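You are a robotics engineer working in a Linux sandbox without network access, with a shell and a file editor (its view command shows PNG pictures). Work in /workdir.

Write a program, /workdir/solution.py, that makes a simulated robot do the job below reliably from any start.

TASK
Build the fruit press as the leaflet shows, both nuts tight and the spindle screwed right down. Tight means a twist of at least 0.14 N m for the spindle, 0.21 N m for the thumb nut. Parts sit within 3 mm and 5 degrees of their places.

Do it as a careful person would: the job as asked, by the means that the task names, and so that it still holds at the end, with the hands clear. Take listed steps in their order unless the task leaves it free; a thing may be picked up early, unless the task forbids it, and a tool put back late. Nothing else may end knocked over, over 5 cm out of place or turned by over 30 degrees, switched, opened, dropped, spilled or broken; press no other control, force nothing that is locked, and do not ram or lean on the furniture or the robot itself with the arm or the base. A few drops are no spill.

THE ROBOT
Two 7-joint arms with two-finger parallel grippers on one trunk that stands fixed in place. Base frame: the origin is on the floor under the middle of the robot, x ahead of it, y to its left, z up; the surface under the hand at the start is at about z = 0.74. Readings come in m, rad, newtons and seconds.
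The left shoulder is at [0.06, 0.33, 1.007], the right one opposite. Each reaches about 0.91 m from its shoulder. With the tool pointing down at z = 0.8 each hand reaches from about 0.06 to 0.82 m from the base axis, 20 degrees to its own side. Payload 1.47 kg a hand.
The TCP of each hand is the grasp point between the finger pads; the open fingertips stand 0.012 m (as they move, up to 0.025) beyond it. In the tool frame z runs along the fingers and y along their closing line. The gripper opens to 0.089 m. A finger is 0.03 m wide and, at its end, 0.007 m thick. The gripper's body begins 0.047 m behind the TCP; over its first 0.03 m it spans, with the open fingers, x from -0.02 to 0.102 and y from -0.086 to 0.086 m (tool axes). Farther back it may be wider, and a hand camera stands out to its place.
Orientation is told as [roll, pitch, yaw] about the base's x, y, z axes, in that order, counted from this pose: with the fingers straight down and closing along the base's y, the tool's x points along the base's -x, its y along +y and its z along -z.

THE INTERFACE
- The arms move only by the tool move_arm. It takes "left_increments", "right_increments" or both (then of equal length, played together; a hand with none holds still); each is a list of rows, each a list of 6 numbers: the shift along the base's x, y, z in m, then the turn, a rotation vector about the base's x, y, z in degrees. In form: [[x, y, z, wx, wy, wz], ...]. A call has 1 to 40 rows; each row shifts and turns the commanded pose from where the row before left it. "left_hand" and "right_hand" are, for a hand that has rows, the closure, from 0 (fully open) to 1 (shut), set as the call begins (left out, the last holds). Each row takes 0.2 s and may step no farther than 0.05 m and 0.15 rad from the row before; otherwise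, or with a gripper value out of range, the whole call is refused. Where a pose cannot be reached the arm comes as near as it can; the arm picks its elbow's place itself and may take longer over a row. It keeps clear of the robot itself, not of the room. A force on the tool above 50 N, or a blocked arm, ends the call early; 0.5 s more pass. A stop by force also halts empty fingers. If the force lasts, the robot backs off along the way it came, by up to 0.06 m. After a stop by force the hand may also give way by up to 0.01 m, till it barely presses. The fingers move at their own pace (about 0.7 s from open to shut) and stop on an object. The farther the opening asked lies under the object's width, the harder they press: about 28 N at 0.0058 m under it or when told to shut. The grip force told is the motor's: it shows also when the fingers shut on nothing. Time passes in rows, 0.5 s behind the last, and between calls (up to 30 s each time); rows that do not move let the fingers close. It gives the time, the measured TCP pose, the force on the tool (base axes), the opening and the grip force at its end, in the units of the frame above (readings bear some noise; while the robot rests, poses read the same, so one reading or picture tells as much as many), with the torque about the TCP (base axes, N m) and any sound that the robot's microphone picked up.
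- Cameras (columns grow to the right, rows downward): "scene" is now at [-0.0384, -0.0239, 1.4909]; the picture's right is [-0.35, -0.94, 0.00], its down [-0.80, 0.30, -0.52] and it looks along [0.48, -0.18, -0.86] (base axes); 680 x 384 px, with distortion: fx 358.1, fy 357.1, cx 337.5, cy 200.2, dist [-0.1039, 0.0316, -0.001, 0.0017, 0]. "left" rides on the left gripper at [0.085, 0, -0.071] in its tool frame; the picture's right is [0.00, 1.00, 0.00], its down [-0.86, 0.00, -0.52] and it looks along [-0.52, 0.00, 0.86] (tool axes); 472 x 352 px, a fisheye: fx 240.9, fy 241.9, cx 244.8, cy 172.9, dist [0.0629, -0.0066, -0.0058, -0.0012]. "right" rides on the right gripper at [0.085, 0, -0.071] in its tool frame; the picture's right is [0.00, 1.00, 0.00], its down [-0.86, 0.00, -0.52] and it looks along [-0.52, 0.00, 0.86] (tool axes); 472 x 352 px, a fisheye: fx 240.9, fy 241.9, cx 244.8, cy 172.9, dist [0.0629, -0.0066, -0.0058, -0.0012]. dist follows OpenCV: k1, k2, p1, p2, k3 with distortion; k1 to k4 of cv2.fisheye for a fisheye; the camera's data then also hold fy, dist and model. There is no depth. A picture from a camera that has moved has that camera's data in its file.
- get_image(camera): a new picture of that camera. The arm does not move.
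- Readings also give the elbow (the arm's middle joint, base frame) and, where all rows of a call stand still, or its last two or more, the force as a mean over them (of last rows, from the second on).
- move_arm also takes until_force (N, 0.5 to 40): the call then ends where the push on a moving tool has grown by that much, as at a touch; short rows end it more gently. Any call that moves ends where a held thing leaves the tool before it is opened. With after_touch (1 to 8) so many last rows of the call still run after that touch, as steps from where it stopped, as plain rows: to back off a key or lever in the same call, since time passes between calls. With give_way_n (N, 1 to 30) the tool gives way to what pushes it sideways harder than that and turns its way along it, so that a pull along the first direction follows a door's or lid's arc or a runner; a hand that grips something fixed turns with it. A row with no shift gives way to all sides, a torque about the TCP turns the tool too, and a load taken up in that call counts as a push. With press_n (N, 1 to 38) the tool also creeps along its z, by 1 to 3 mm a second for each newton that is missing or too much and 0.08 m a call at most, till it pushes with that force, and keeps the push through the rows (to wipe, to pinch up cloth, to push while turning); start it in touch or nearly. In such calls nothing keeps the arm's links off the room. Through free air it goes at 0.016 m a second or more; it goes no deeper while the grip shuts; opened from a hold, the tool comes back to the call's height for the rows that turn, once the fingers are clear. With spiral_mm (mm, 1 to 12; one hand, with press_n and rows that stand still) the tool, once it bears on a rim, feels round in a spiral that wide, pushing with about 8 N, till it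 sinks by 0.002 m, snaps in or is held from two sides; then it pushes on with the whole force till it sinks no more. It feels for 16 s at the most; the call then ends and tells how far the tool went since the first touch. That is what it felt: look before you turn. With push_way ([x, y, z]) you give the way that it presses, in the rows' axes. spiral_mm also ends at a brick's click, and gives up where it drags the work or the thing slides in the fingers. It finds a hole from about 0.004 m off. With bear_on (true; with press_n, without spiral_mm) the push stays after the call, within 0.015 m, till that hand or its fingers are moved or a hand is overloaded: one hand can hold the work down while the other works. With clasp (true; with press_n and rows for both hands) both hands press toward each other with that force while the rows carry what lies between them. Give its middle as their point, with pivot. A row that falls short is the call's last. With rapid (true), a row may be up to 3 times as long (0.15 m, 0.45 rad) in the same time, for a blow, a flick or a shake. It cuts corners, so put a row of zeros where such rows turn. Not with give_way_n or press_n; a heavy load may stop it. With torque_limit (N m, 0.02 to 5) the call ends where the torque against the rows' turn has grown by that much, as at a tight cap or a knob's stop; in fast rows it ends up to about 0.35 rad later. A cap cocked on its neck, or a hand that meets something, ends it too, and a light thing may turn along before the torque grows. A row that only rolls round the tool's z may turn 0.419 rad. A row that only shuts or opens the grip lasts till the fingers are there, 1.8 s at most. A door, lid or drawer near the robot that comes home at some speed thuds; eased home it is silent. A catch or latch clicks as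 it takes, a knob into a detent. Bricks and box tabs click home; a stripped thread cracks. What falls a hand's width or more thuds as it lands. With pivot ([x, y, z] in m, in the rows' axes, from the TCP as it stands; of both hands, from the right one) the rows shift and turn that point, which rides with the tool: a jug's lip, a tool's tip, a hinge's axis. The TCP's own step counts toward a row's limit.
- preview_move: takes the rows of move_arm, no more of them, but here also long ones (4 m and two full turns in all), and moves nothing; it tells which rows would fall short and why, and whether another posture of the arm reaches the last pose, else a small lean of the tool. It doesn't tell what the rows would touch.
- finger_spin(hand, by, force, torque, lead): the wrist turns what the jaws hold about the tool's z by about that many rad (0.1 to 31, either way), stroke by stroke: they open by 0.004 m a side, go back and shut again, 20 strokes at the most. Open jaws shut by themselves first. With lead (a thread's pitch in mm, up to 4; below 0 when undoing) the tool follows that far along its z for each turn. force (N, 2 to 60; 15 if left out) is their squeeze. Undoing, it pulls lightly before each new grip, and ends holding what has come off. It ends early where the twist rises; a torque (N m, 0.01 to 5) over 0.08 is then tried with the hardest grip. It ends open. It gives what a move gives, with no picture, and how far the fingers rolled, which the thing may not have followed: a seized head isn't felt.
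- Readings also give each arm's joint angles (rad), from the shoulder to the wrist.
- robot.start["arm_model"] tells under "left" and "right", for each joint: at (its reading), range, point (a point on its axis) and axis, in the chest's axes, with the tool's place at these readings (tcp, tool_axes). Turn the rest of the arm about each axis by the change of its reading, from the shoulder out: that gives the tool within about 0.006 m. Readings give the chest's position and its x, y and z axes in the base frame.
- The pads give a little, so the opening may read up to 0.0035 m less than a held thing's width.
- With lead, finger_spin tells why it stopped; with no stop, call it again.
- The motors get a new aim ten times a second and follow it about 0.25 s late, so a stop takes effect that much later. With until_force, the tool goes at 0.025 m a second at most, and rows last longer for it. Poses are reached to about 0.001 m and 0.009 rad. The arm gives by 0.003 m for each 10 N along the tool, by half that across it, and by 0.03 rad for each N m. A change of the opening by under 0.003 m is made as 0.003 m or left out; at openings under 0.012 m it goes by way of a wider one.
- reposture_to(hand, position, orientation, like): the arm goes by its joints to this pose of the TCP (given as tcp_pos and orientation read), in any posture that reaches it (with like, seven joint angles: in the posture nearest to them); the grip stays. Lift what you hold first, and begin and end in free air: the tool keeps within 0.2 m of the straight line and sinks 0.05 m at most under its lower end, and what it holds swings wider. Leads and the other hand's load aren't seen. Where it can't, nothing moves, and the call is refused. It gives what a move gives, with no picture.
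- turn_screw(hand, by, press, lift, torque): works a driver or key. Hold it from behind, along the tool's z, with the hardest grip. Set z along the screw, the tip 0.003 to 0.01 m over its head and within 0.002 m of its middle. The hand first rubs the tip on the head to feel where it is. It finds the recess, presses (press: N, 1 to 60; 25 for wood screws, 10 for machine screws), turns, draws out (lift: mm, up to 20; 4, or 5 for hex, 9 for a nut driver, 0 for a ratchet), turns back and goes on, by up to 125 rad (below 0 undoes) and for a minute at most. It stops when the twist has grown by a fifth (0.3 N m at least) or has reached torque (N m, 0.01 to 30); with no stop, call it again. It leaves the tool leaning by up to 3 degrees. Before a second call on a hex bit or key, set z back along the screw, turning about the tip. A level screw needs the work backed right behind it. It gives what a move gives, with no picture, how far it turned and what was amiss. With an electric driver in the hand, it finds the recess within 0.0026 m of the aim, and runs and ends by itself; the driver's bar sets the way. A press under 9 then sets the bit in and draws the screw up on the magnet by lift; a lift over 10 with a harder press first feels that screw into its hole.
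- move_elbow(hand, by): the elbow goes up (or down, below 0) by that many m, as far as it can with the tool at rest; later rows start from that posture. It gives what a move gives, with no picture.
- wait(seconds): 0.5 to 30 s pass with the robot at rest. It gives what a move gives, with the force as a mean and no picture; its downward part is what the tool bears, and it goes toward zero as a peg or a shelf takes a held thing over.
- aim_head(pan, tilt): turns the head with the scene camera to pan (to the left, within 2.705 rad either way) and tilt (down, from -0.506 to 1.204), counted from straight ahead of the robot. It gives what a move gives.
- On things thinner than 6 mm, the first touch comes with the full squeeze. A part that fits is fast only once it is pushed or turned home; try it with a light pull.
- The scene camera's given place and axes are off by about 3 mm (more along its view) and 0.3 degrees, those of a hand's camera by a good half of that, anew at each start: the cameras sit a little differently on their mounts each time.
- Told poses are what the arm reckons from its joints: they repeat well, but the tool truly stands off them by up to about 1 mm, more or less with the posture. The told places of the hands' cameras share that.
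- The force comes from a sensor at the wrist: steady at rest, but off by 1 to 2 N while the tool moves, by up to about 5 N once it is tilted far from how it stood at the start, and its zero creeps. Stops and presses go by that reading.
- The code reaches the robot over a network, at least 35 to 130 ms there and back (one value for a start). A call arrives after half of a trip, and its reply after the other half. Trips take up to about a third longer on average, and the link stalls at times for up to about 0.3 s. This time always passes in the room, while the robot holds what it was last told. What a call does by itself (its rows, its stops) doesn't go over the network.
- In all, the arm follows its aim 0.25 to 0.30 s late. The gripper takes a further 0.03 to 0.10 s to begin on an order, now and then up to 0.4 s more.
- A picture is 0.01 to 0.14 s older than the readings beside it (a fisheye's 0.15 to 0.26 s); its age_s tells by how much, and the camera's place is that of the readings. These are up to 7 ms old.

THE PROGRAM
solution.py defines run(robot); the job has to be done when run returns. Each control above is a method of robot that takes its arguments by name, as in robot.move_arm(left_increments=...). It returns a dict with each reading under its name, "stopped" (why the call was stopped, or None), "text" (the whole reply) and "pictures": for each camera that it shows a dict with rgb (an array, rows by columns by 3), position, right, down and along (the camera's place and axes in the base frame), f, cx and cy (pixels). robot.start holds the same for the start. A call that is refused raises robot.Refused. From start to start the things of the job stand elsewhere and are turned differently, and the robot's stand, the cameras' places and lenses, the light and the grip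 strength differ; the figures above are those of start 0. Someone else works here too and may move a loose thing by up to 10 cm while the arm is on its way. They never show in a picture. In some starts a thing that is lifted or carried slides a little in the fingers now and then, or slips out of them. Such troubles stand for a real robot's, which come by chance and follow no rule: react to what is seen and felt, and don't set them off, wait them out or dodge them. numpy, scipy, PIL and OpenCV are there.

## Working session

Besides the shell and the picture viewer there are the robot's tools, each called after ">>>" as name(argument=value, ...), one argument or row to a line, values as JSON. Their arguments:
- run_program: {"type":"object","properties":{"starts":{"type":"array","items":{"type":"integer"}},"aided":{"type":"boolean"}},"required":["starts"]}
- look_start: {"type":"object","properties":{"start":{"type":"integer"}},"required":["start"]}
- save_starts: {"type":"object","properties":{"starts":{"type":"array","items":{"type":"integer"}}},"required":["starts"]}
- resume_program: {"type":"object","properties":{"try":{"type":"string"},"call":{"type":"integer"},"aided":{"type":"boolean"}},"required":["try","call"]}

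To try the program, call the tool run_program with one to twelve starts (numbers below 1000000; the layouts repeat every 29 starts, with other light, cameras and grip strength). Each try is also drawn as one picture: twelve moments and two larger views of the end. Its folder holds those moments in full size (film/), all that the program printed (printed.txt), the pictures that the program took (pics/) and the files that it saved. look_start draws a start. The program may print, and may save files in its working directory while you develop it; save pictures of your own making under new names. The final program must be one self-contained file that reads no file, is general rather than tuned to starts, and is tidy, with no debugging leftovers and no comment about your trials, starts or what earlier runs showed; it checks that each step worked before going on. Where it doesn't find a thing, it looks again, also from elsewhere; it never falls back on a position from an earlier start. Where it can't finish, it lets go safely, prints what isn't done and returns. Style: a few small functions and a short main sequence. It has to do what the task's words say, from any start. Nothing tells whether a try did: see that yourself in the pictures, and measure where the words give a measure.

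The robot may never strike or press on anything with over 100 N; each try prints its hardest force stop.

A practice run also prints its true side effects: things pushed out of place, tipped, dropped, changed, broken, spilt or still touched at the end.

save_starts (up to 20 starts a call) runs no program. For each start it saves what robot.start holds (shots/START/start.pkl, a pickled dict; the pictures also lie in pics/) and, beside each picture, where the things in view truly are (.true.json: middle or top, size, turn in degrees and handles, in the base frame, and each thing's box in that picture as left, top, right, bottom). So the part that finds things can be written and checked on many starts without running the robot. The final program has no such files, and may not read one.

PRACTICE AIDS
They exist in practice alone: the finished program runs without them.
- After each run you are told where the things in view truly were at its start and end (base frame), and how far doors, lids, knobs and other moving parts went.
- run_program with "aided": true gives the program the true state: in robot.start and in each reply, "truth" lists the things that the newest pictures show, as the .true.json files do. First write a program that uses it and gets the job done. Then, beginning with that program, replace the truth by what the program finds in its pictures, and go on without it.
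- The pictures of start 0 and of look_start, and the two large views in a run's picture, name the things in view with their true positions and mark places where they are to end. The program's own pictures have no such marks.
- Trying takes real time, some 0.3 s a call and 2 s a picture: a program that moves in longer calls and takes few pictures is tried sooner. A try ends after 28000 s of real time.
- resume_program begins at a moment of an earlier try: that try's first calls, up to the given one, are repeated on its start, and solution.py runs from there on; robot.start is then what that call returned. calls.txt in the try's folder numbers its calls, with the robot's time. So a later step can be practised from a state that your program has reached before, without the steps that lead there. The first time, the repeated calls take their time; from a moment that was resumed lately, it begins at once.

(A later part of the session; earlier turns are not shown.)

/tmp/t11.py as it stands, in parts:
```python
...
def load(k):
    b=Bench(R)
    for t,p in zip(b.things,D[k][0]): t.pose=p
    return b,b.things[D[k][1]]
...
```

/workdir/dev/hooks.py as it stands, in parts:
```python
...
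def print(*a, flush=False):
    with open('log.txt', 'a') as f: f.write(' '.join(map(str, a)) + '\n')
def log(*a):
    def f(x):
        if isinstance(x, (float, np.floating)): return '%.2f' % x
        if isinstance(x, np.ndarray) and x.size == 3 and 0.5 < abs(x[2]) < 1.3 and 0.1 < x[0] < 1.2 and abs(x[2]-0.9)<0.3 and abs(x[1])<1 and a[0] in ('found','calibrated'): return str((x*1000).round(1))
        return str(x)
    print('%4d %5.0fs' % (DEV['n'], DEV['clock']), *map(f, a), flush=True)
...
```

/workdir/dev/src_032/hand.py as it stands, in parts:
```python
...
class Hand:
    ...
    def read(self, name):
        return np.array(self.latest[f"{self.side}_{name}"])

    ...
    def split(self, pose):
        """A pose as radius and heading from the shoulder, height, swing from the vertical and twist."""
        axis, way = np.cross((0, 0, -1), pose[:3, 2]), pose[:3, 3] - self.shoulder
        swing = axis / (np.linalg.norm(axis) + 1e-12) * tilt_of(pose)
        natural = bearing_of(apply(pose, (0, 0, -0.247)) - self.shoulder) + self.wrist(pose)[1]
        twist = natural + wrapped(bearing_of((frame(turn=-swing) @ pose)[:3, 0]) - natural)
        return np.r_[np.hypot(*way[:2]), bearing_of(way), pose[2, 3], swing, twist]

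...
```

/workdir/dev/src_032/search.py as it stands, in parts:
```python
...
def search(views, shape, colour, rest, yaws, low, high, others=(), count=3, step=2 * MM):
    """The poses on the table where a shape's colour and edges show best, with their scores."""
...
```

```bash
cd /workdir; grep -n "" runs/032_start74/log.txt | grep -A60 -m1 "PLAN spindle" | cut -c1-190
```

```text
200: 630  1366s PLAN spindle table [ 575.38 -328.5   746.44] r x-33 z57 lean-0 c8.0 tw36/42 st0.42
201: 635  1394s hover spindle 0.60 [ 0.36  0.06 -0.75] [-0.41 -1.19 -0.22]
202: 641  1402s gripped 0.74 13.60 [ 1.6  0.3 -0.6]
203: 646  1421s set down [-0.19 -0.36  0.04] [ 1.4  0.8 -1.3]
204: 649  1424s sits spindle 0.62 [ 0.95 -0.41 -1.37] [-0.   -0.47 -0.6 ]
205: 649  1424s PLAN spindle base [  0.   0. 198.] r x0 z8 lean-55 c2.5 tw-38/69 st0.56
206: 654  1439s hover spindle 0.81 [0.39 0.15 2.16] [-0.96  2.69 -0.92]
207: 657  1444s gripped 0.89 13.60 [ 1.1 -0.1 -1.1]
208: 664  1455s in hand spindle 0.63 foot [ 0.18 -1.58 -3.64] [-4.58  1.4  -0.05] 
209: 668  1464s anchor 0.50 [-1.88  0.54  0.42] [0.   0.   0.04]
210: 673  1470s mouth [-0.11 -0.25 -0.31] [ 0.26 -0.3  -0.02] [ 0.2  0.1 -1.3]
211: 674  1487s felt [ 3.29  6.65 -4.01] [ 0.4 -4.5  5.7] None ['right_moment: [0.16, -0.14, -0.09]', 'the right tool went since the first touch: [0.0034, 0.0072, -0.0054]']
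212: 675  1489s pulled 6.00 [ 0.4  0.3 -2.7] None
213: 678  1491s sits spindle 0.30 [-1.06 -1.51  3.06] [-0.02  0.56  0.03]
214: 686  1505s sits spindle 0.23 [0.68 0.96 0.86] [ 1.26 -0.06  0.24]
215:spindle: it is not as it was left
216: 694  1519s lies at spindle 0.17 [0.54 0.49 0.07] [ 0.02 -0.34  0.13]
217: 696  1523s found spindle 0.23+0.53 [ 418.07 -463.25  752.36] t85 0.22+0.47 [ 418.07 -463.29  752.33] t85
218: 702  1536s found spindle 0.30+0.57 [ 648.6  -113.82  751.12] t82 0.33+0.46 [ 688.31 -100.86  751.18] t86
219: 716  1561s found spindle 0.70+0.40 [ 671.55 -118.68  775.07] t2 0.45+0.55 [ 649.46 -114.74  752.94] t92
220: 718  1580s found spindle 0.96+0.47 [ 672.4  -105.05  776.76] t4 0.64+0.72 [691.84 -94.81 751.48] t83
221: 724  1594s found spindle 0.59+0.60 [ 648.79 -113.62  750.67] t83 0.58+0.58 [ 648.95 -113.98  750.58] t83
222: 724  1594s PLAN spindle table [ 575.38 -410.07  746.44] r x-33 z58 lean0 c8.2 tw-77/-37 st0.55
223: 729  1624s hover spindle 0.40 [-0.01  0.2   1.63] [ 0.81 -0.57  0.02]
224: 733  1630s gripped 0.46 11.60 [ 0.5  0.1 -1.2]
225: 738  1648s set down [ 0.02 -0.05  9.84] [ 0.9  0.3 -0.8]
226: 741  1650s sits spindle 0.18 [-0.54 -0.12  1.48] [ 0.75  0.95 -0.23]
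227: 747  1661s sits spindle 0.19 [-0.11 -0.7   2.82] [ 0.18  0.43 -0.39]
228:spindle: it is not as it was left
229: 749  1665s found spindle 0.89+0.43 [ 614.23 -378.53  777.03] t4 0.61+0.53 [ 639.38 -363.16  750.86] t85
230: 755  1678s found spindle 0.58+0.54 [ 639.19 -362.53  751.15] t86 0.57+0.54 [ 600.15 -388.47  750.87] t85
231: 755  1678s PLAN spindle table [ 550.38 -403.5   746.44] r x0 z17 lean-84 c4.5 tw-143/-37 st0.49
232: 762  1709s hover spindle 0.39 [0.28 0.13 0.66] [ 0.54 -0.58  0.29]
233: 768  1716s gripped 0.74 0.00 [ 1.4  0.9 -0.6]
234:spindle: the grip has failed
235: 772  1724s found spindle 0.95+0.42 [ 623.27 -372.3   777.  ] t3 0.61+0.54 [ 598.26 -387.82  750.93] t85
236: 778  1736s found spindle 0.59+0.55 [ 598.18 -388.88  751.09] t86 0.56+0.55 [ 598.09 -388.64  751.11] t86
237: 778  1736s PLAN spindle base [  0.   0. 198.] r x-0 z8 lean-55 c2.5 tw35/-77 st0.57
238: 784  1757s hover spindle 0.45 [ 0.52 -0.36 -0.1 ] [-1.38 -1.06 -0.36]
239: 790  1765s gripped 0.75 2.00 [1.8 0.3 2.6]
240:spindle: the grip has failed
241: 794  1771s found spindle 0.80+0.43 [ 620.88 -374.82  776.85] t5 0.60+0.54 [ 645.74 -357.84  750.61] t84
242: 800  1783s found spindle 0.60+0.53 [ 646.65 -358.14  751.87] t89 0.58+0.53 [ 646.65 -358.35  751.12] t86
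243: 800  1783s PLAN spindle base [  0.   0. 198.] r x0 z11 lean-64 c3.0 tw-134/79 st0.46
244: 807  1812s hover spindle 0.49 [ 0.26 -0.55  0.85] [ 0.01 -1.19  0.35]
245: 810  1816s gripped 0.56 0.40 [ 0.9  1.  -0.5]
246:spindle: the grip has failed
247: 814  1823s found spindle 0.94+0.48 [ 629.97 -369.5   777.25] t4 0.63+0.52 [ 605.62 -385.83  751.11] t86
248: 820  1836s found spindle 0.59+0.54 [ 605.09 -385.78  750.85] t85 0.57+0.55 [ 605.   -385.59  750.79] t85
249: 820  1836s PLAN spindle base [  0.   0. 198.] r x-0 z11 lean-64 c3.0 tw38/75 st0.56
250: 825  1856s hover spindle 0.51 [0.2  0.38 0.82] [ 1.12  1.91 -0.44]
251: 829  1861s gripped 1.03 0.00 [ 1.  -0.1  1.3]
252:spindle: the grip has failed
253: 833  1867s found spindle 0.82+0.51 [ 623.48 -373.99  777.25] t5 0.59+0.50 [ 650.51 -361.98  750.74] t85
254: 839  1879s found spindle 0.58+0.55 [ 607.41 -379.15  750.59] t84 0.57+0.53 [ 650.53 -360.77  751.02] t86
255: 839  1879s PLAN spindle base [  0.   0. 198.] r x0 z11 lean-64 c3.0 tw25/-82 st0.55
256: 846  1900s hover spindle 0.39 [ 0.28 -0.24  1.04] [-0.87  0.96 -0.74]
257: 852  1908s gripped 0.88 0.00 [1.1 0.4 0. ]
258:spindle: the grip has failed
259: 856  1913s found spindle 0.86+0.39 [ 623.11 -374.45  776.83] t3 0.61+0.49 [ 650.44 -362.19  750.95] t86
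260: 862  1926s found spindle 0.58+0.54 [ 607.58 -379.83  750.63] t84 0.59+0.52 [ 650.5  -360.87  751.71] t88
```

```bash
cd /workdir; python dev/fits.py 032_start65 3 420 r188 r190 r192 r194 r184 r186; cp dev/a.png dev/b.png; python dev/fits.py 032_start60 3 420 r570 r572 r574 r576 r451 r453
```

```text
(no output)
```

View /workdir/dev/b.png

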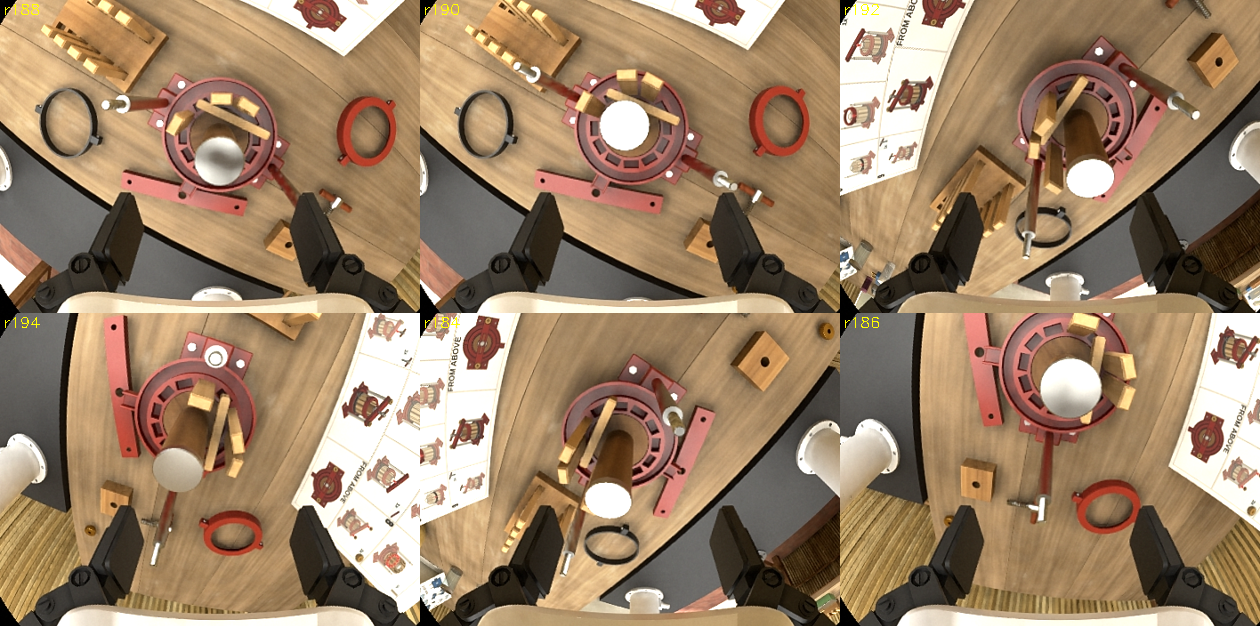

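View /workdir/dev/a.png

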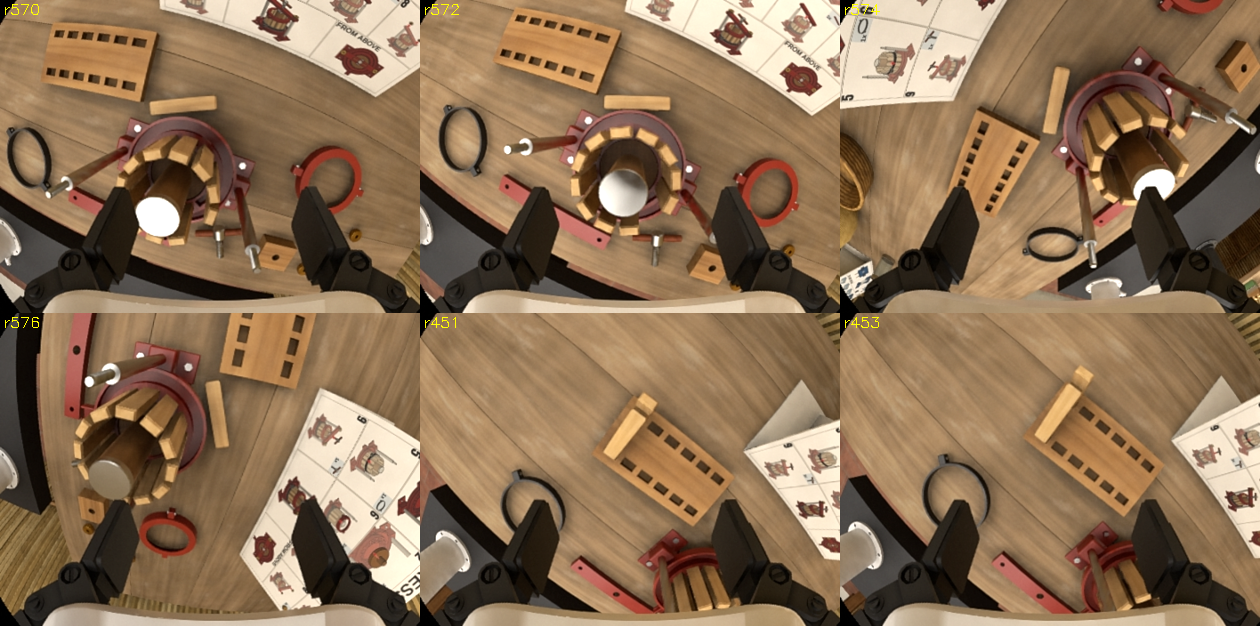

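```bash
cd /workdir; python dev/fits.py 032_start74 4 320 654 r660 r668 r678 r720 r722 r724 729 r741 r751 r753 r755; sed -n '660,678p' runs/032_start74/trace.txt | cut -c1-250
```

```text
660 1453.1 get_image {'camera': 'right'} -> None ONone FNone MNone wNone qNone  [('taken', '')]
661 1454.2 move_arm {'right_increments': 2, 'rapid': False} -> [0.4838, -0.3071, 1.0712] O[0.007, 0.96, -2.15] F[0.1, 0.2, -2.9] M[0.12, -0.05, -0.07] w0.0136 q[-0.141, -0.429, -0.18, 2.417, 0.997, 1.086, -1.773]  [("right joints allow a turn about t
662 1454.2 get_image {'camera': 'right'} -> None ONone FNone MNone wNone qNone  [('taken', '')]
663 1455.4 move_arm {'right_increments': 2, 'rapid': False} -> [0.4785, -0.2619, 1.0726] O[0.005, 0.96, -2.15] F[0.3, 0.0, -2.9] M[0.13, -0.04, -0.04] w0.0136 q[-0.098, -0.494, -0.091, 2.478, 1.044, 0.997, -1.709]  [("right joints allow a turn about 
664 1455.4 get_image {'camera': 'right'} -> None ONone FNone MNone wNone qNone  [('taken', '')]
665 1458.2 move_arm {'right_increments': 7, 'rapid': False} -> [0.4524, -0.2877, 1.0782] O[0.054, 1.037, -2.107] F[0.3, 0.2, -2.6] M[0.09, -0.03, -0.05] w0.0136 q[-0.124, -0.581, -0.188, 2.55, 1.051, 1.07, -1.801]  [("right joints allow a turn about 
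666 1462.2 move_arm {'right_increments': 17, 'until_force': 8} -> [0.4531, -0.2876, 0.998] O[0.07, 1.035, -2.094] F[0.0, 0.2, -2.8] M[0.11, -0.06, -0.08] w0.0136 q[-0.106, -0.468, -0.201, 2.665, 1.189, 0.974, -2.053]  [("right joints allow a turn abo
667 1463.5 move_arm {'right_increments': 3, 'until_force': 4} -> [0.4532, -0.2871, 0.9854] O[0.07, 1.035, -2.094] F[0.2, 0.2, -2.6] M[0.1, -0.04, -0.05] w0.0136 q[-0.098, -0.443, -0.206, 2.677, 1.215, 0.962, -2.096]  [("right joints allow a turn abou
668 1463.5 get_image {'camera': 'right'} -> None ONone FNone MNone wNone qNone  [('taken', '')]
669 1464.9 move_arm {'right_increments': 2, 'rapid': False} -> [0.4502, -0.2874, 0.9794] O[0.07, 1.033, -2.092] F[0.1, 0.2, -2.6] M[0.11, -0.05, -0.07] w0.0136 q[-0.098, -0.442, -0.209, 2.691, 1.222, 0.958, -2.115]  [("right joints allow a turn about
670 1466.0 move_arm {'right_increments': 2, 'rapid': False} -> [0.4509, -0.2866, 0.9793] O[0.07, 1.035, -2.092] F[0.4, 0.2, -2.6] M[0.1, -0.03, -0.05] w0.0136 q[-0.096, -0.44, -0.208, 2.691, 1.227, 0.956, -2.117]  [("right joints allow a turn about t
671 1467.0 move_arm {'right_increments': 2, 'rapid': False} -> [0.451, -0.2867, 0.979] O[0.052, 1.033, -2.108] F[0.3, 0.0, -2.5] M[0.1, -0.03, -0.04] w0.0136 q[-0.096, -0.435, -0.209, 2.688, 1.222, 0.96, -2.108]  [("right joints allow a turn about th
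672 1468.1 move_arm {'right_increments': 2, 'rapid': False} -> [0.4504, -0.2876, 0.9798] O[0.071, 1.042, -2.093] F[0.0, 0.1, -2.6] M[0.1, -0.05, -0.07] w0.0136 q[-0.098, -0.44, -0.215, 2.693, 1.229, 0.962, -2.122]  [("right joints allow a turn about 
673 1469.9 move_arm {'right_increments': 9, 'until_force': 3} -> [0.4507, -0.2872, 0.9752] O[0.071, 1.042, -2.093] F[0.2, 0.1, -1.3] M[0.16, -0.08, -0.07] w0.0136 q[-0.093, -0.428, -0.216, 2.695, 1.241, 0.958, -2.142] stopped in row 6 (right hand): t
674 1487.2 move_arm {'right_increments': 2, 'press_n': 9, 'spiral_mm': 3.5, 'push_way': [0, 0, -1]} -> [0.4541, -0.2803, 0.9695] O[0.092, 1.042, -2.045] F[0.4, -4.5, 5.7] M[0.16, -0.14, -0.09] w0.0136 q[-0.07, -0.394, -0.22, 2.683, 1.258, 0.96, -2.18
675 1488.8 move_arm {'right_increments': 5, 'until_force': 6} -> [0.453, -0.2766, 0.9729] O[0.071, 1.04, -2.054] F[0.4, 0.3, -2.7] M[0.09, -0.03, -0.06] w0.0136 q[-0.068, -0.401, -0.215, 2.679, 1.244, 0.967, -2.155]  [("right joints allow a turn abou
676 1489.9 move_arm {'right_increments': 1, 'right_hand': 0.7972972972972974} -> [0.4531, -0.2765, 0.9731] O[0.073, 1.04, -2.053] F[0.1, 0.2, -1.5] M[0.14, -0.07, -0.08] w0.018 q[-0.068, -0.401, -0.215, 2.679, 1.244, 0.967, -2.155]  [("right joints a
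677 1491.1 move_arm {'right_increments': 3, 'rapid': False} -> [0.4342, -0.3058, 0.9927] O[0.073, 1.04, -2.054] F[0.4, 0.3, -1.6] M[0.14, -0.05, -0.05] w0.018 q[-0.138, -0.482, -0.274, 2.681, 1.107, 1.056, -2.094]  [("right joints allow a turn about 
678 1491.1 get_image {'camera': 'right'} -> None ONone FNone MNone wNone qNone  [('taken', '')]
```

View /workdir/dev/a.png

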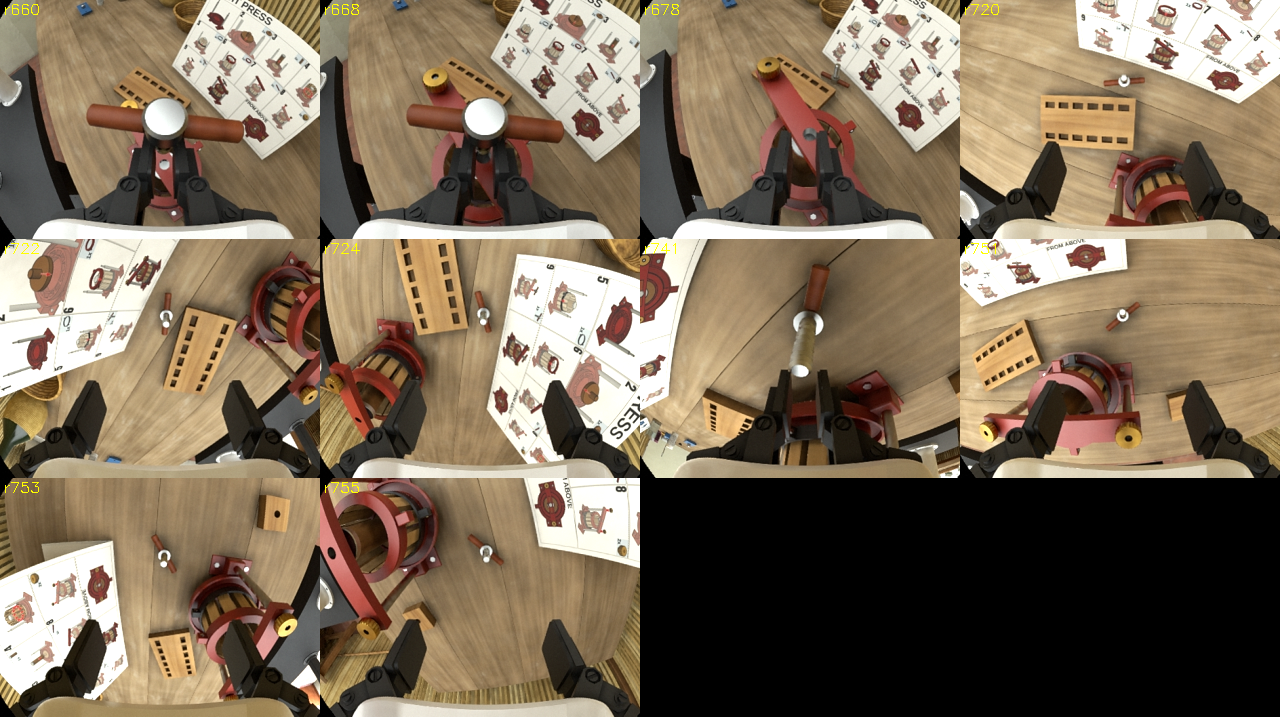

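```bash
cd /workdir; grep -h " pulled " runs/02[6-9]_*/log.txt runs/03*/log.txt | awk '{s=($0 ~ /stopped/)?"stop":"none"; printf "%s %.0f\n", s, $4}' | sort | uniq -c; grep -h " felt " runs/02[6-9]_*/log.txt runs/03*/log.txt | sed 's/.*felt \[//; s/\].*since the first touch: / /' | awk '{r=sqrt($1*$1+$2*$2); if (r>2.2) print r, $0}' | cut -c1-80; cat > dev/falls.py <<'E'
import glob,pickle,re,numpy as np,os
np.set_printoptions(precision=0,suppress=True)
for d in sorted(glob.glob('/workdir/runs/0[23]*')):
    if not os.path.exists(d+'/log.txt') or not os.path.exists(d+'/state_survey.pkl'): continue
    base=pickle.load(open(d+'/state_survey.pkl','rb'))['poses'][1][:3,3]
    L=open(d+'/log.txt').read().split('\n')
    for i,l in enumerate(L):
        if l.startswith('stave: ') and ('slipped' in l or 'left the tool' in l):
            prev=[x for x in L[:i] if re.match(r' *\d+ ',x)][-1].split()
            nxt=[x for x in L[i:] if ' found stave' in x or 'lies at' in x or 'PLAN' in x]
            k=next((j for j,x in enumerate(nxt) if 'PLAN' in x),len(nxt))
            if not k: continue
            x=nxt[k-1]; m=re.search(r'\[(.*?)\] t(\d+)',x)
            tr=open(d+'/trace.txt').read().split('\n'); n=int(prev[0])
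            j=next((j for j in range(n,len(tr)) if 'left the tool' in tr[j]),None)
            at=np.array(eval(re.search(r'-> (\[.*?\])',tr[j]).group(1)))*1000-base*1000 if j else None
            p=np.array(m.group(1).split(),float)-base*1000 if m else None
            print(d[-11:],'after',prev[2],'+%d calls'%(j+1-n) if j else '','hand',at,'->',(p,'r%.0f'%np.hypot(*p[:2]),'t'+m.group(2)) if m else x[11:60])
E
python dev/falls.py
```

```text
      7 none 0
      4 none 1
      1 none 4
      1 none 5
      1 none 6
      1 none 8
    119 stop 8
3.01272  2.37  1.86 -1.34 [0.0013, 0.0014, -0.0017]']
3.71656 -3.08 -2.08  1.04 [-0.003, -0.002, -0.0021]', 'stopped in row 2 (right h
3.92822 -3.03 -2.5  -2.51 [-0.003, -0.0031, -0.0025]']
5.258  -3.15  -4.21 -15.92 [-0.0037, -0.0034, -0.005]']
3.03449  2.2   2.09 -0.87 [0.0012, 0.001, -0.003]']
4.172  3.34  2.5  -2.53 [0.0028, 0.0018, -0.0039]']
2.70416   2.58   0.81 -28.4  [0.0018, 0.0004, -0.0301]', 'stopped in row 2 (righ
2.372   1.42  -1.9  -28.31 [0.0007, -0.0021, -0.0302]', 'stopped in row 2 (right
2.26292   1.02   2.02 -29.07 [0.0009, 0.001, -0.0003]', 'stopped in row 2 (right
3.31014 0.03 3.31 0.67 [-0.0003, 0.0037, -0.0304]', 'stopped in row 2 (right han
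2.96169  0.1   2.96 -0.4  [-0.0005, 0.0019, -0.0006]']
2.49802  0.2  -2.49 -3.22 [0.0003, -0.0019, -0.0028]']
2.31491  1.48  1.78 -0.73 [0.0004, 0.0006, -0.0016]']
7.41934  3.29  6.65 -4.01 [0.0034, 0.0072, -0.0054]']
3.11373 -3.07  0.52 -0.01 [-0.0036, 0.0003, -0.0007]', 'stopped in row 2 (right 
/023_start6 after gripped +1 calls hand [156. 312. 239.] -> (array([155., 313.,  57.]), 'r349', 't0')
024_start18 after gripped +1 calls hand [ 77. 213. 294.] -> (array([ -58., -901.,   56.]), 'r903', 't0')
024_start19 after gripped +2 calls hand [ 49. 155. 354.] -> (array([ 149., -813.,   11.]), 'r826', 't91')
/024_start9 after gripped +1 calls hand [ 57. 318. 200.] -> (array([-237.,  -91.,   13.]), 'r253', 't90')
/024_start9 after gripped +1 calls hand [106. 228. 200.] ->  lies at stave 0.65 [ 1.1  -0.42 -1.76] [-0.25 -0
/024_start9 after gripped +1 calls hand [ 98. 220. 321.] ->  lies at stave 0.63 [-0.33  0.52  1.05] [-0.08  0
026_start22 after gripped +1 calls hand [ 42. 239. 205.] -> (array([-10., 254.,  19.]), 'r255', 't76')
026_start22 after in +1 calls hand [-63.  36. 221.] -> (array([-85.,  90.,   6.]), 'r124', 't90')
026_start22 after in +1 calls hand [ 45. 240. 160.] ->  lies at stave 0.69 [ 1.2  -1.33 -1.86] [-0.66 -0
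026_start24 after gripped +1 calls hand [ 12. 269. 321.] -> (array([ 26., 287.,  75.]), 'r288', 't0')
026_start25 after gripped +1 calls hand [ 76. 233. 227.] -> (array([ 21., 243.,  11.]), 'r244', 't90')
026_start27 after gripped +1 calls hand [141. 276. 222.] -> (array([131., 287.,  62.]), 'r316', 't15')
026_start27 after gripped +1 calls hand [ 62. 138. 237.] -> (array([ 63., 142.,  61.]), 'r155', 't0')
026_start27 after gripped +1 calls hand [ 64. 145. 244.] -> (array([ 40., 108.,  40.]), 'r115', 't108')
026_start27 after gripped +1 calls hand [  14. -467.  258.] -> (array([  20., -419.,    5.]), 'r420', 't90')
027_start12 after gripped +1 calls hand [ 74. 144. 222.] -> (array([ 76., 141.,  62.]), 'r160', 't0')
027_start22 after gripped +1 calls hand [ 44. 269. 226.] -> (array([ 47., 272.,  63.]), 'r276', 't0')
027_start22 after gripped +2 calls hand [ 52.  39. 357.] -> (array([105., -11.,   9.]), 'r105', 't90')
027_start22 after gripped +2 calls hand [137.  43. 345.] -> (array([ 79., 100.,  11.]), 'r128', 't87')
027_start25 after gripped +2 calls hand [ 69.  62. 355.] -> (array([ 87., 101.,  17.]), 'r133', 't93')
027_start28 after gripped +1 calls hand [ 44. 186. 233.] -> (array([-54., 156.,   9.]), 'r165', 't90')
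/027_start6 after gripped +1 calls hand [157. 240. 211.] -> (array([156., 243.,  63.]), 'r289', 't0')
/027_start6 after gripped +1 calls hand [ 84. 246. 201.] -> (array([ 84., 242.,  63.]), 'r256', 't0')
/027_start6 after gripped +1 calls hand [ 85. 171. 217.] -> (array([ 77., 175.,  63.]), 'r191', 't11')
/028_start9 after gripped +1 calls hand [124.  -1. 207.] -> (array([150.,  63.,  12.]), 'r162', 't90')
/028_start9 after gripped +2 calls hand [140. -14. 411.] -> (array([155., -24.,   7.]), 'r157', 't91')
030_start17 after gripped +1 calls hand [  1. 176. 210.] -> (array([ 61., 140.,  14.]), 'r152', 't89')
030_start17 after gripped +1 calls hand [ -1. 179. 192.] -> (array([ 57., 140.,  15.]), 'r151', 't90')
030_start19 after gripped +1 calls hand [ 95. 321. 199.] -> (array([ 94., 326.,  62.]), 'r339', 't1')
030_start25 after gripped +1 calls hand [ 56. 297. 238.] -> (array([ 37., 304.,  64.]), 'r306', 't2')
030_start25 after gripped +1 calls hand [ 64. 267. 226.] -> (array([ 60., 250.,  64.]), 'r257', 't15')
032_start60 after gripped +1 calls hand [ 70. 281. 317.] -> (array([174., 306.,  63.]), 'r352', 't3')
032_start60 after gripped +1 calls hand [165. 233. 195.] -> (array([163., 237.,  62.]), 'r288', 't1')
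032_start60 after gripped +2 calls hand [ 92. 129. 354.] -> (array([98., 33.,  8.]), 'r104', 't91')
032_start60 after gripped +1 calls hand [ 121. -147.  206.] -> (array([ 125., -149.,   56.]), 'r194', 't0')
032_start65 after gripped +2 calls hand [ 36.  27. 346.] -> (array([34.,  1., 62.]), 'r34', 't89')
032_start69 after gripped +1 calls hand [ 93. 145. 281.] -> (array([ 94., 150.,  62.]), 'r177', 't1')
```

```bash
cd /workdir; grep -B2 -A2 -E " pulled [3-9]\.[0-9]+ .*None" runs/02[6-9]_*/log.txt runs/03*/log.txt | cut -c1-200
```

```text
runs/029_start9/log.txt- 500  1418s mouth [-0.35  0.01 -8.06] [ 0.1  -0.2  -0.21] [ 0.   0.1 -0.1]
runs/029_start9/log.txt- 501  1436s felt [  0.75   0.71 -30.56] [-2.5  2.1  7.4] None ['right_moment: [0.02, 0.11, -0.03]', 'the right tool went since the first touch: [0.0008, 0.0008, -0.001]']
runs/029_start9/log.txt: 502  1438s pulled 4.94 [-0.9  2.9 -1.8] None
runs/029_start9/log.txt- 505  1440s sits thumb nut 0.22 [-1.34 -2.   -0.65] [ 0.85 -0.5  -0.15]
runs/029_start9/log.txt- 511  1451s sits thumb nut 0.30 [-0.73 -0.15  0.3 ] [-1.18  0.68  0.19]
--
runs/030_start14/log.txt- 704  1299s mouth [ 0.22  0.25 -6.24] [0.02 0.1  0.09] [-1.  -0.5  1.1]
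runs/030_start14/log.txt- 705  1316s felt [-0.28  0.05 -1.44] [-1.8 -3.4  9.2] None ['right_moment: [0.03, -0.14, -0.03]', 'the right tool went since the first touch: [-0.0003, -0.0001, -0.0011]']
runs/030_start14/log.txt: 706  1317s pulled 8.00 [ 4.5  0.2 -1.3] None
runs/030_start14/log.txt- 709  1320s sits thumb nut 0.81 [-0.4  -0.07 -0.28] [-0.34 -0.27  0.05]
runs/030_start14/log.txt- 709  1320s SAVED thumb_nut
--
runs/030_start2/log.txt- 594  1092s mouth [ 0.51  0.55 -5.61] [-0.16  0.18  0.15] [ 2.6  0.8 -1. ]
runs/030_start2/log.txt- 595  1109s felt [ 0.31  0.55 -1.01] [-2.4 -3.8  8.3] None ['right_moment: [-0.11, 0.23, -0.02]', 'the right tool went since the first touch: [-0.0002, 0.0, -0.0014]']
runs/030_start2/log.txt: 596  1110s pulled 4.33 [ 0.5 -1.8 -1.3] None
runs/030_start2/log.txt- 599  1113s sits thumb nut 0.78 [0.36 0.75 0.76] [ 0.19  1.29 -0.03]
runs/030_start2/log.txt- 599  1113s SAVED thumb_nut
--
runs/032_start74/log.txt- 673  1470s mouth [-0.11 -0.25 -0.31] [ 0.26 -0.3  -0.02] [ 0.2  0.1 -1.3]
runs/032_start74/log.txt- 674  1487s felt [ 3.29  6.65 -4.01] [ 0.4 -4.5  5.7] None ['right_moment: [0.16, -0.14, -0.09]', 'the right tool went since the first touch: [0.0034, 0.0072, -0.0054]']
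runs/032_start74/log.txt: 675  1489s pulled 6.00 [ 0.4  0.3 -2.7] None
runs/032_start74/log.txt- 678  1491s sits spindle 0.30 [-1.06 -1.51  3.06] [-0.02  0.56  0.03]
runs/032_start74/log.txt- 686  1505s sits spindle 0.23 [0.68 0.96 0.86] [ 1.26 -0.06  0.24]
```

```bash
cd /workdir; sed -n '704,707p' runs/030_start14/trace.txt | cut -c1-330; sed -n '594,597p' runs/030_start2/trace.txt | cut -c1-330; sed -n '530,533p' runs/030_start2/trace.txt | cut -c1-330; grep -E "^ *(705|706) " runs/030_start14/calls.txt | cut -c1-600; grep -hE "(mouth|felt|pulled|in hand spindle)" runs/03[02]_*/log.txt | grep -A3 "in hand spindle" | grep -v '^--' | cut -c1-100 | sed 's/^ *[0-9]* *[0-9]*s //' | paste - - - - | sed -E 's/ +/ /g; s/None.*pulled/pulled/; s/stopped in.*pulled/STOP pulled/' | cut -c1-260 | head -40
```

```text
704 1298.6 move_arm {'right_increments': 9, 'until_force': 3} -> [0.6165, -0.0691, 0.9757] O[0.0, -0.019, -2.617] F[-1.0, -0.5, 1.1] M[0.18, -0.11, 0.01] w0.0293 q[0.433, 0.525, 0.01, 1.299, -0.007, 1.337, -0.084] stopped in row 9 (right hand): the force on the tool changed by as much as was asked; the commanded pose now lies on
705 1315.8 move_arm {'right_increments': 2, 'press_n': 9, 'spiral_mm': 3.5, 'push_way': [0, 0, -1]} -> [0.616, -0.0693, 0.9745] O[0.009, -0.012, -2.675] F[-1.8, -3.4, 9.2] M[0.03, -0.14, -0.03] w0.0296 q[0.436, 0.517, 0.009, 1.314, -0.012, 1.321, -0.019]  [("right joints allow a turn about the tool's z of", [3.316, -3.316]), ('t
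706 1317.4 move_arm {'right_increments': 5, 'until_force': 6} -> [0.6161, -0.0693, 0.9745] O[0.009, -0.016, -2.678] F[4.5, 0.2, -1.3] M[0.18, -0.28, -0.01] w0.0296 q[0.436, 0.52, 0.009, 1.309, -0.014, 1.328, -0.017]  [("right joints allow a turn about the tool's z of", [3.316, -3.316])]
707 1318.9 move_arm {'right_increments': 1, 'right_hand': 0.617117117117117} -> [0.6161, -0.0693, 0.9745] O[0.009, -0.016, -2.678] F[-0.9, -0.5, 0.4] M[0.09, -0.13, 0.0] w0.0344 q[0.435, 0.52, 0.009, 1.309, -0.014, 1.328, -0.017]  [("right joints allow a turn about the tool's z of", [3.316, -3.316])]
594 1091.5 move_arm {'right_increments': 9, 'until_force': 3} -> [0.4728, -0.0156, 0.9779] O[-0.005, -0.267, -2.62] F[2.6, 0.8, -1.0] M[0.04, 0.12, -0.03] w0.0299 q[0.344, 0.41, 0.372, 1.468, -0.093, 1.552, 0.199] stopped in row 8 (right hand): the force on the tool changed by as much as was asked; the commanded pose now lies on
595 1108.7 move_arm {'right_increments': 2, 'press_n': 9, 'spiral_mm': 3.5, 'push_way': [0, 0, -1]} -> [0.4726, -0.0156, 0.9765] O[0.007, -0.26, -2.639] F[-2.4, -3.8, 8.3] M[-0.11, 0.23, -0.02] w0.0297 q[0.353, 0.405, 0.363, 1.478, -0.094, 1.541, 0.216]  [("right joints allow a turn about the tool's z of", [2.967, -3.84]), ('the
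596 1110.3 move_arm {'right_increments': 5, 'until_force': 6} -> [0.4727, -0.0151, 0.9802] O[0.005, -0.258, -2.637] F[0.5, -1.8, -1.3] M[-0.01, 0.2, -0.03] w0.0297 q[0.353, 0.403, 0.363, 1.471, -0.093, 1.548, 0.216]  [("right joints allow a turn about the tool's z of", [2.967, -3.84])]
597 1111.3 move_arm {'right_increments': 1, 'right_hand': 0.617117117117117} -> [0.4726, -0.0149, 0.9794] O[0.003, -0.26, -2.635] F[1.1, -0.3, -0.4] M[0.02, 0.17, -0.04] w0.034 q[0.353, 0.403, 0.363, 1.471, -0.093, 1.548, 0.215]  [("right joints allow a turn about the tool's z of", [2.967, -3.84])]
530 847.5 move_arm {'right_increments': 8, 'until_force': 3} -> [0.4669, -0.2195, 0.9762] O[0.0, -0.005, -2.876] F[0.6, -0.4, -0.3] M[0.07, 0.05, -0.01] w0.0299 q[0.065, -0.164, 0.19, 2.187, 0.033, 1.121, -0.028] stopped in row 8 (right hand): the force on the tool changed by as much as was asked; the commanded pose now lies on 
531 864.7 move_arm {'right_increments': 2, 'press_n': 9, 'spiral_mm': 3.5, 'push_way': [0, 0, -1]} -> [0.4667, -0.2196, 0.9752] O[-0.004, 0.011, -2.867] F[-0.2, -2.0, 5.5] M[0.03, 0.2, 0.02] w0.0297 q[0.068, -0.175, 0.185, 2.206, 0.038, 1.098, -0.04]  [("right joints allow a turn about the tool's z of", [3.142, -2.967]), ('the r
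532 866.4 move_arm {'right_increments': 5, 'until_force': 6} -> [0.4664, -0.2195, 0.9752] O[-0.004, 0.009, -2.869] F[0.7, -0.7, -0.2] M[0.07, 0.06, -0.02] w0.0297 q[0.07, -0.175, 0.183, 2.204, 0.04, 1.101, -0.04] stopped in row 5 (right hand): the force on the tool changed by as much as was asked; the commanded pose now lies on 
533 867.4 move_arm {'right_increments': 1, 'right_hand': 0.617117117117117} -> [0.4664, -0.2195, 0.9753] O[-0.004, 0.009, -2.869] F[0.4, -0.6, -0.6] M[0.08, 0.07, -0.01] w0.0345 q[0.07, -0.175, 0.183, 2.204, 0.04, 1.1, -0.04]  [("right joints allow a turn about the tool's z of", [3.142, -2.967])]
705 1315.8 s move_arm
706 1317.4 s move_arm
in hand spindle 0.86 foot [-1.17 -1.2 0.42] [-0.31 -0.22 -0.09] 	mouth [ 0.6 -0.02 -2.39] [0.1 0.13 0.35] [-0.8 0. 0.2]	felt [-1. 0.08 -2.59] [-7.7 -6.1 10.8] pulled 8.00 [-3.5 -3.4 1.9] stopped in row 3 (right hand): the force on the tool change
in hand spindle 0.83 foot [ 0.56 0.43 -0.64] [ 1.36 0.35 -0.37] 	mouth [ 0.06 0.51 -1.91] [ 0.32 -0.12 -0.22] [-0.3 -0.4 0.1]	felt [ 0.16 0.41 -0.41] [-0.4 -0.6 0.1] STOP pulled 7.71 [-0.3 -0.6 -1.1] stopped in row 4 (right hand): the force on the tool change
in hand spindle 0.79 foot [-1.87 -1.22 0.34] [ 0.22 -0.18 -0.29] 	mouth [-0.14 0.31 -0.38] [-0. -0.01 0.22] [-1.7 -0.2 -0.8]	felt [-1.74 0.41 -1.08] [ -7.7 -11.8 7.7] pulled 8.00 [-0.8 -0.5 0.2] stopped in row 2 (right hand): the force on the tool change
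in hand spindle 0.83 foot [-0.1 0.06 -2.99] [ 0.71 0.51 -0.29] 	mouth [-0.64 -0.27 0.26] [-0.12 0.11 -0.27] [-1.4 1.2 -2.2]	felt [-1.24 -1.77 -0.54] [-0.7 2.2 -1.6] STOP pulled 7.90 [-0.9 1.7 -2. ] stopped in row 4 (right hand): the force on the tool change
in hand spindle 0.77 foot [ 1.07 0.1 -0.13] [ 0.78 -0.69 0.13] 	mouth [-0.73 0.08 -0.96] [0.05 0.14 0. ] [-0.6 -0.4 -0.7]	felt [-1.23 -0.22 0.94] [ 0.3 0.1 -0.4] STOP pulled 8.20 [-0.9 -0.5 -0.6] stopped in row 4 (right hand): the force on the tool change
in hand spindle 0.37 foot [ 1.4 0.9 -6.09] [ 2.33 -0.6 -0.01] 	in hand spindle 0.39 foot [ 0.81 -0.61 -3.25] [-2.25 1.22 0.24] 	in hand spindle 0.38 foot [ 1.31 0.77 -5.55] [ 2.58 -0.57 0.28] 	in hand spindle 0.28 foot [ 1.67 -0.71 -0.63] [-1.14 -0.39 -0.42] 
in hand spindle 0.30 foot [ 1.05 0.23 -2.33] [-0.75 -0.31 -0.57] 	in hand spindle 0.30 foot [ 1.17 -0.61 -2.24] [-1.51 -0.5 -0.71] 	in hand spindle 0.77 foot [ 2.05 -1.58 -3.77] [-2.41 -0.27 1.9 ] 	mouth [-0.4 0.67 -2.27] [ 0.01 -0.14 -0.07] [ 0.1 0.4 -0.4]
felt [-1.6 1.37 -0.67] [-9.8 -3.8 11. ] pulled 7.90 [-4.7 -1.8 1.7] stopped in row 2 (right hand): the force on the tool change	in hand spindle 0.85 foot [-1.08 -0.6 0.87] [ 0.51 -0.62 0.56] 	mouth [ 0.67 -0.16 -0.78] [ 0.22 0.2 -0.24] [ 0.1 -1.8 -1.8]
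felt [-0.73 -0.56 -1.48] [ 1.7 -1.5 6.2] pulled 7.61 [ 2.8 -0.7 -1.2] stopped in row 5 (right hand): the force on the tool change	in hand spindle 0.74 foot [ 0.9 1.03 -2.41] [ 0.02 -0.47 1.93] 	mouth [-0.94 0.53 -2.29] [ 0.03 -0.25 0.23] [-1.5 -1.2 -0.5]
felt [-1.24 1.03 -1.49] [-0.9 -1. -0.5] STOP pulled 7.90 [-1.7 -2. -1.6] stopped in row 4 (right hand): the force on the tool change	in hand spindle 0.77 foot [-0.76 -2.77 -4.02] [-5.29 -0.98 -0.09] 	mouth [-0. 0.06 -0.9 ] [0.47 0.12 0.23] [ 0.1 -0.1 0. ]
felt [ 0.1 2.96 -0.4 ] [-12.6 -4.2 10.9] pulled 8.00 [-0.2 -0.6 2.2] stopped in row 2 (right hand): the force on the tool change	in hand spindle 0.74 foot [-2.12 -1.66 -2.51] [-0.67 0.74 -0.14] 	mouth [-0.84 0.3 -2.22] [ 0.02 0.19 -0.04] [-1.7 1.1 1.3]
felt [-1.34 0.7 -0.92] [-5.1 -4.7 14.8] pulled 8.10 [0.7 0.1 1.5] stopped in row 2 (right hand): the force on the tool changed b	in hand spindle 0.41 foot [ 0.2 -0.4 -0.61] [-0.94 -1.2 0.07] 	in hand spindle 0.52 foot [-1.45 0.84 -0.98] [-0.12 0.58 -0.06] 
mouth [ 0.53 0.61 -1.67] [ 0.2 0.02 -0.4 ] [ 0.7 -1.6 0.3]	felt [-0.87 0.71 -0.77] [-1.9 -2.4 7.8] pulled 7.70 [-0.4 -2.8 -1.8] stopped in row 5 (right hand): the force on the tool change	in hand spindle 0.81 foot [ 0.32 -2.14 -3.19] [ 0.71 -0.73 0.43] 
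mouth [ 0.58 0.06 -2.49] [ 0.29 -0.13 0.11] [-0.8 0.3 -0.4]	felt [-0.22 0.96 -1.59] [10.8 -6.7 6.7] pulled 8.00 [-0.1 -0.4 0.1] stopped in row 3 (right hand): the force on the tool change	in hand spindle 0.83 foot [-1.05 -1.08 -0.66] [-0.22 0.08 -0.13] 
mouth [ 0.55 -0.81 -2.47] [ 0.37 -0.04 -0.12] [ 1.1 -1.7 -0.3]	felt [ 0.75 -1.21 -1.67] [-8.2 -5.9 11.1] pulled 8.00 [-3.7 -4.3 1.7] stopped in row 2 (right hand): the force on the tool change	in hand spindle 0.78 foot [0.14 0.46 2.5 ] [ 0.16 0.46 -0.16] 
mouth [-0.51 0.14 -1.71] [-0.05 0.1 0.16] [ 0.1 0.2 -0.5]	felt [-0.71 0.14 -0.11] [-2.9 -6.1 7.4] pulled 8.00 [ 0.6 -0.4 -0.5] stopped in row 5 (right hand): the force on the tool change	in hand spindle 0.78 foot [ 1.09 -0.52 -0.82] [ 0.73 -1.38 -0.12] 
mouth [-0.71 0.84 -1.5 ] [0.09 0.45 0.04] [-1.1 1.7 -3.1]	felt [-0.71 1.04 -0.3 ] [-10.6 -1.1 13.4] pulled 7.90 [-4.4 0.2 0.6] stopped in row 2 (right hand): the force on the tool change	in hand spindle 0.82 foot [-0.52 -1.52 -2.01] [ 0.05 -0.8 1.46] 
mouth [ 0.1 -0.66 0.46] [-0.03 -0. -0.18] [-2.2 0.6 -1.5]	felt [-1.5 -0.86 -1.34] [-2.7 0.9 -0.6] STOP pulled 7.91 [-1.1 1. -2.1] stopped in row 3 (right hand): the force on the tool change	in hand spindle 0.81 foot [ 0.46 -1.4 -2.66] [ 0.6 -0.46 0.45] 
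mouth [ 0.47 -0.1 -2.27] [-0.08 0.03 -0.04] [-0.7 -1. -0.6]	felt [ 0.67 -0.3 -1.07] [-1. -1.1 -0.5] STOP pulled 8.00 [-0.8 -1.1 -0.6] stopped in row 3 (right hand): the force on the tool change	in hand spindle 0.79 foot [ 0.85 0.14 -1.44] [ 0.68 0.7 -1.77] 
mouth [ 0.47 0.82 -0.64] [ 0.36 -0.23 0.1 ] [ 1.5 1.7 -0.7]	felt [-0.83 1.02 -1.24] [14.5 -0.4 6.6] pulled 7.61 [1.2 1. 0.5] stopped in row 2 (right hand): the force on the tool changed b	in hand spindle 0.77 foot [ 1.09 1.37 -1.94] [ 0.24 -0.57 -0.12] 
mouth [-0.02 0.68 -2.66] [-0.4 -0.01 -0.2 ] [0.6 1.4 0.1]	felt [ 0.78 1.38 -1.26] [-0.1 0.7 0.2] STOP pulled 7.90 [-0.8 1.2 -1.4] stopped in row 4 (right hand): the force on the tool change	in hand spindle 0.82 foot [-1.77 0.32 0.35] [ 0.5 1.1 -0.67] 
mouth [ 0.12 -0.29 -2.41] [-0.22 -0.21 -0.01] [ 2.3 0.9 -1.9]	felt [ 0.92 -0.59 -3.91] [-9.9 9.3 4.4] pulled 7.90 [0.7 0.5 0.1] stopped in row 2 (right hand): the force on the tool changed b	in hand spindle 0.63 foot [ 0.18 -1.58 -3.64] [-4.58 1.4 -0.05] 
mouth [-0.11 -0.25 -0.31] [ 0.26 -0.3 -0.02] [ 0.2 0.1 -1.3]	felt [ 3.29 6.65 -4.01] [ 0.4 -4.5 5.7] pulled 6.00 [ 0.4 0.3 -2.7] None	in hand spindle 0.82 foot [-1.35 0.57 -1.72] [ 0.23 0.64 -0.47] 
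mouth [ 1.1 -0.77 -2.52] [ 0.15 -0.29 -0. ] [1.8 0.4 1. ]	felt [ 1.2 -0.57 -3.52] [19.7 6.6 4.8] pulled 7.90 [1.9 0.5 1.4] stopped in row 2 (right hand): the force on the tool changed b	
```

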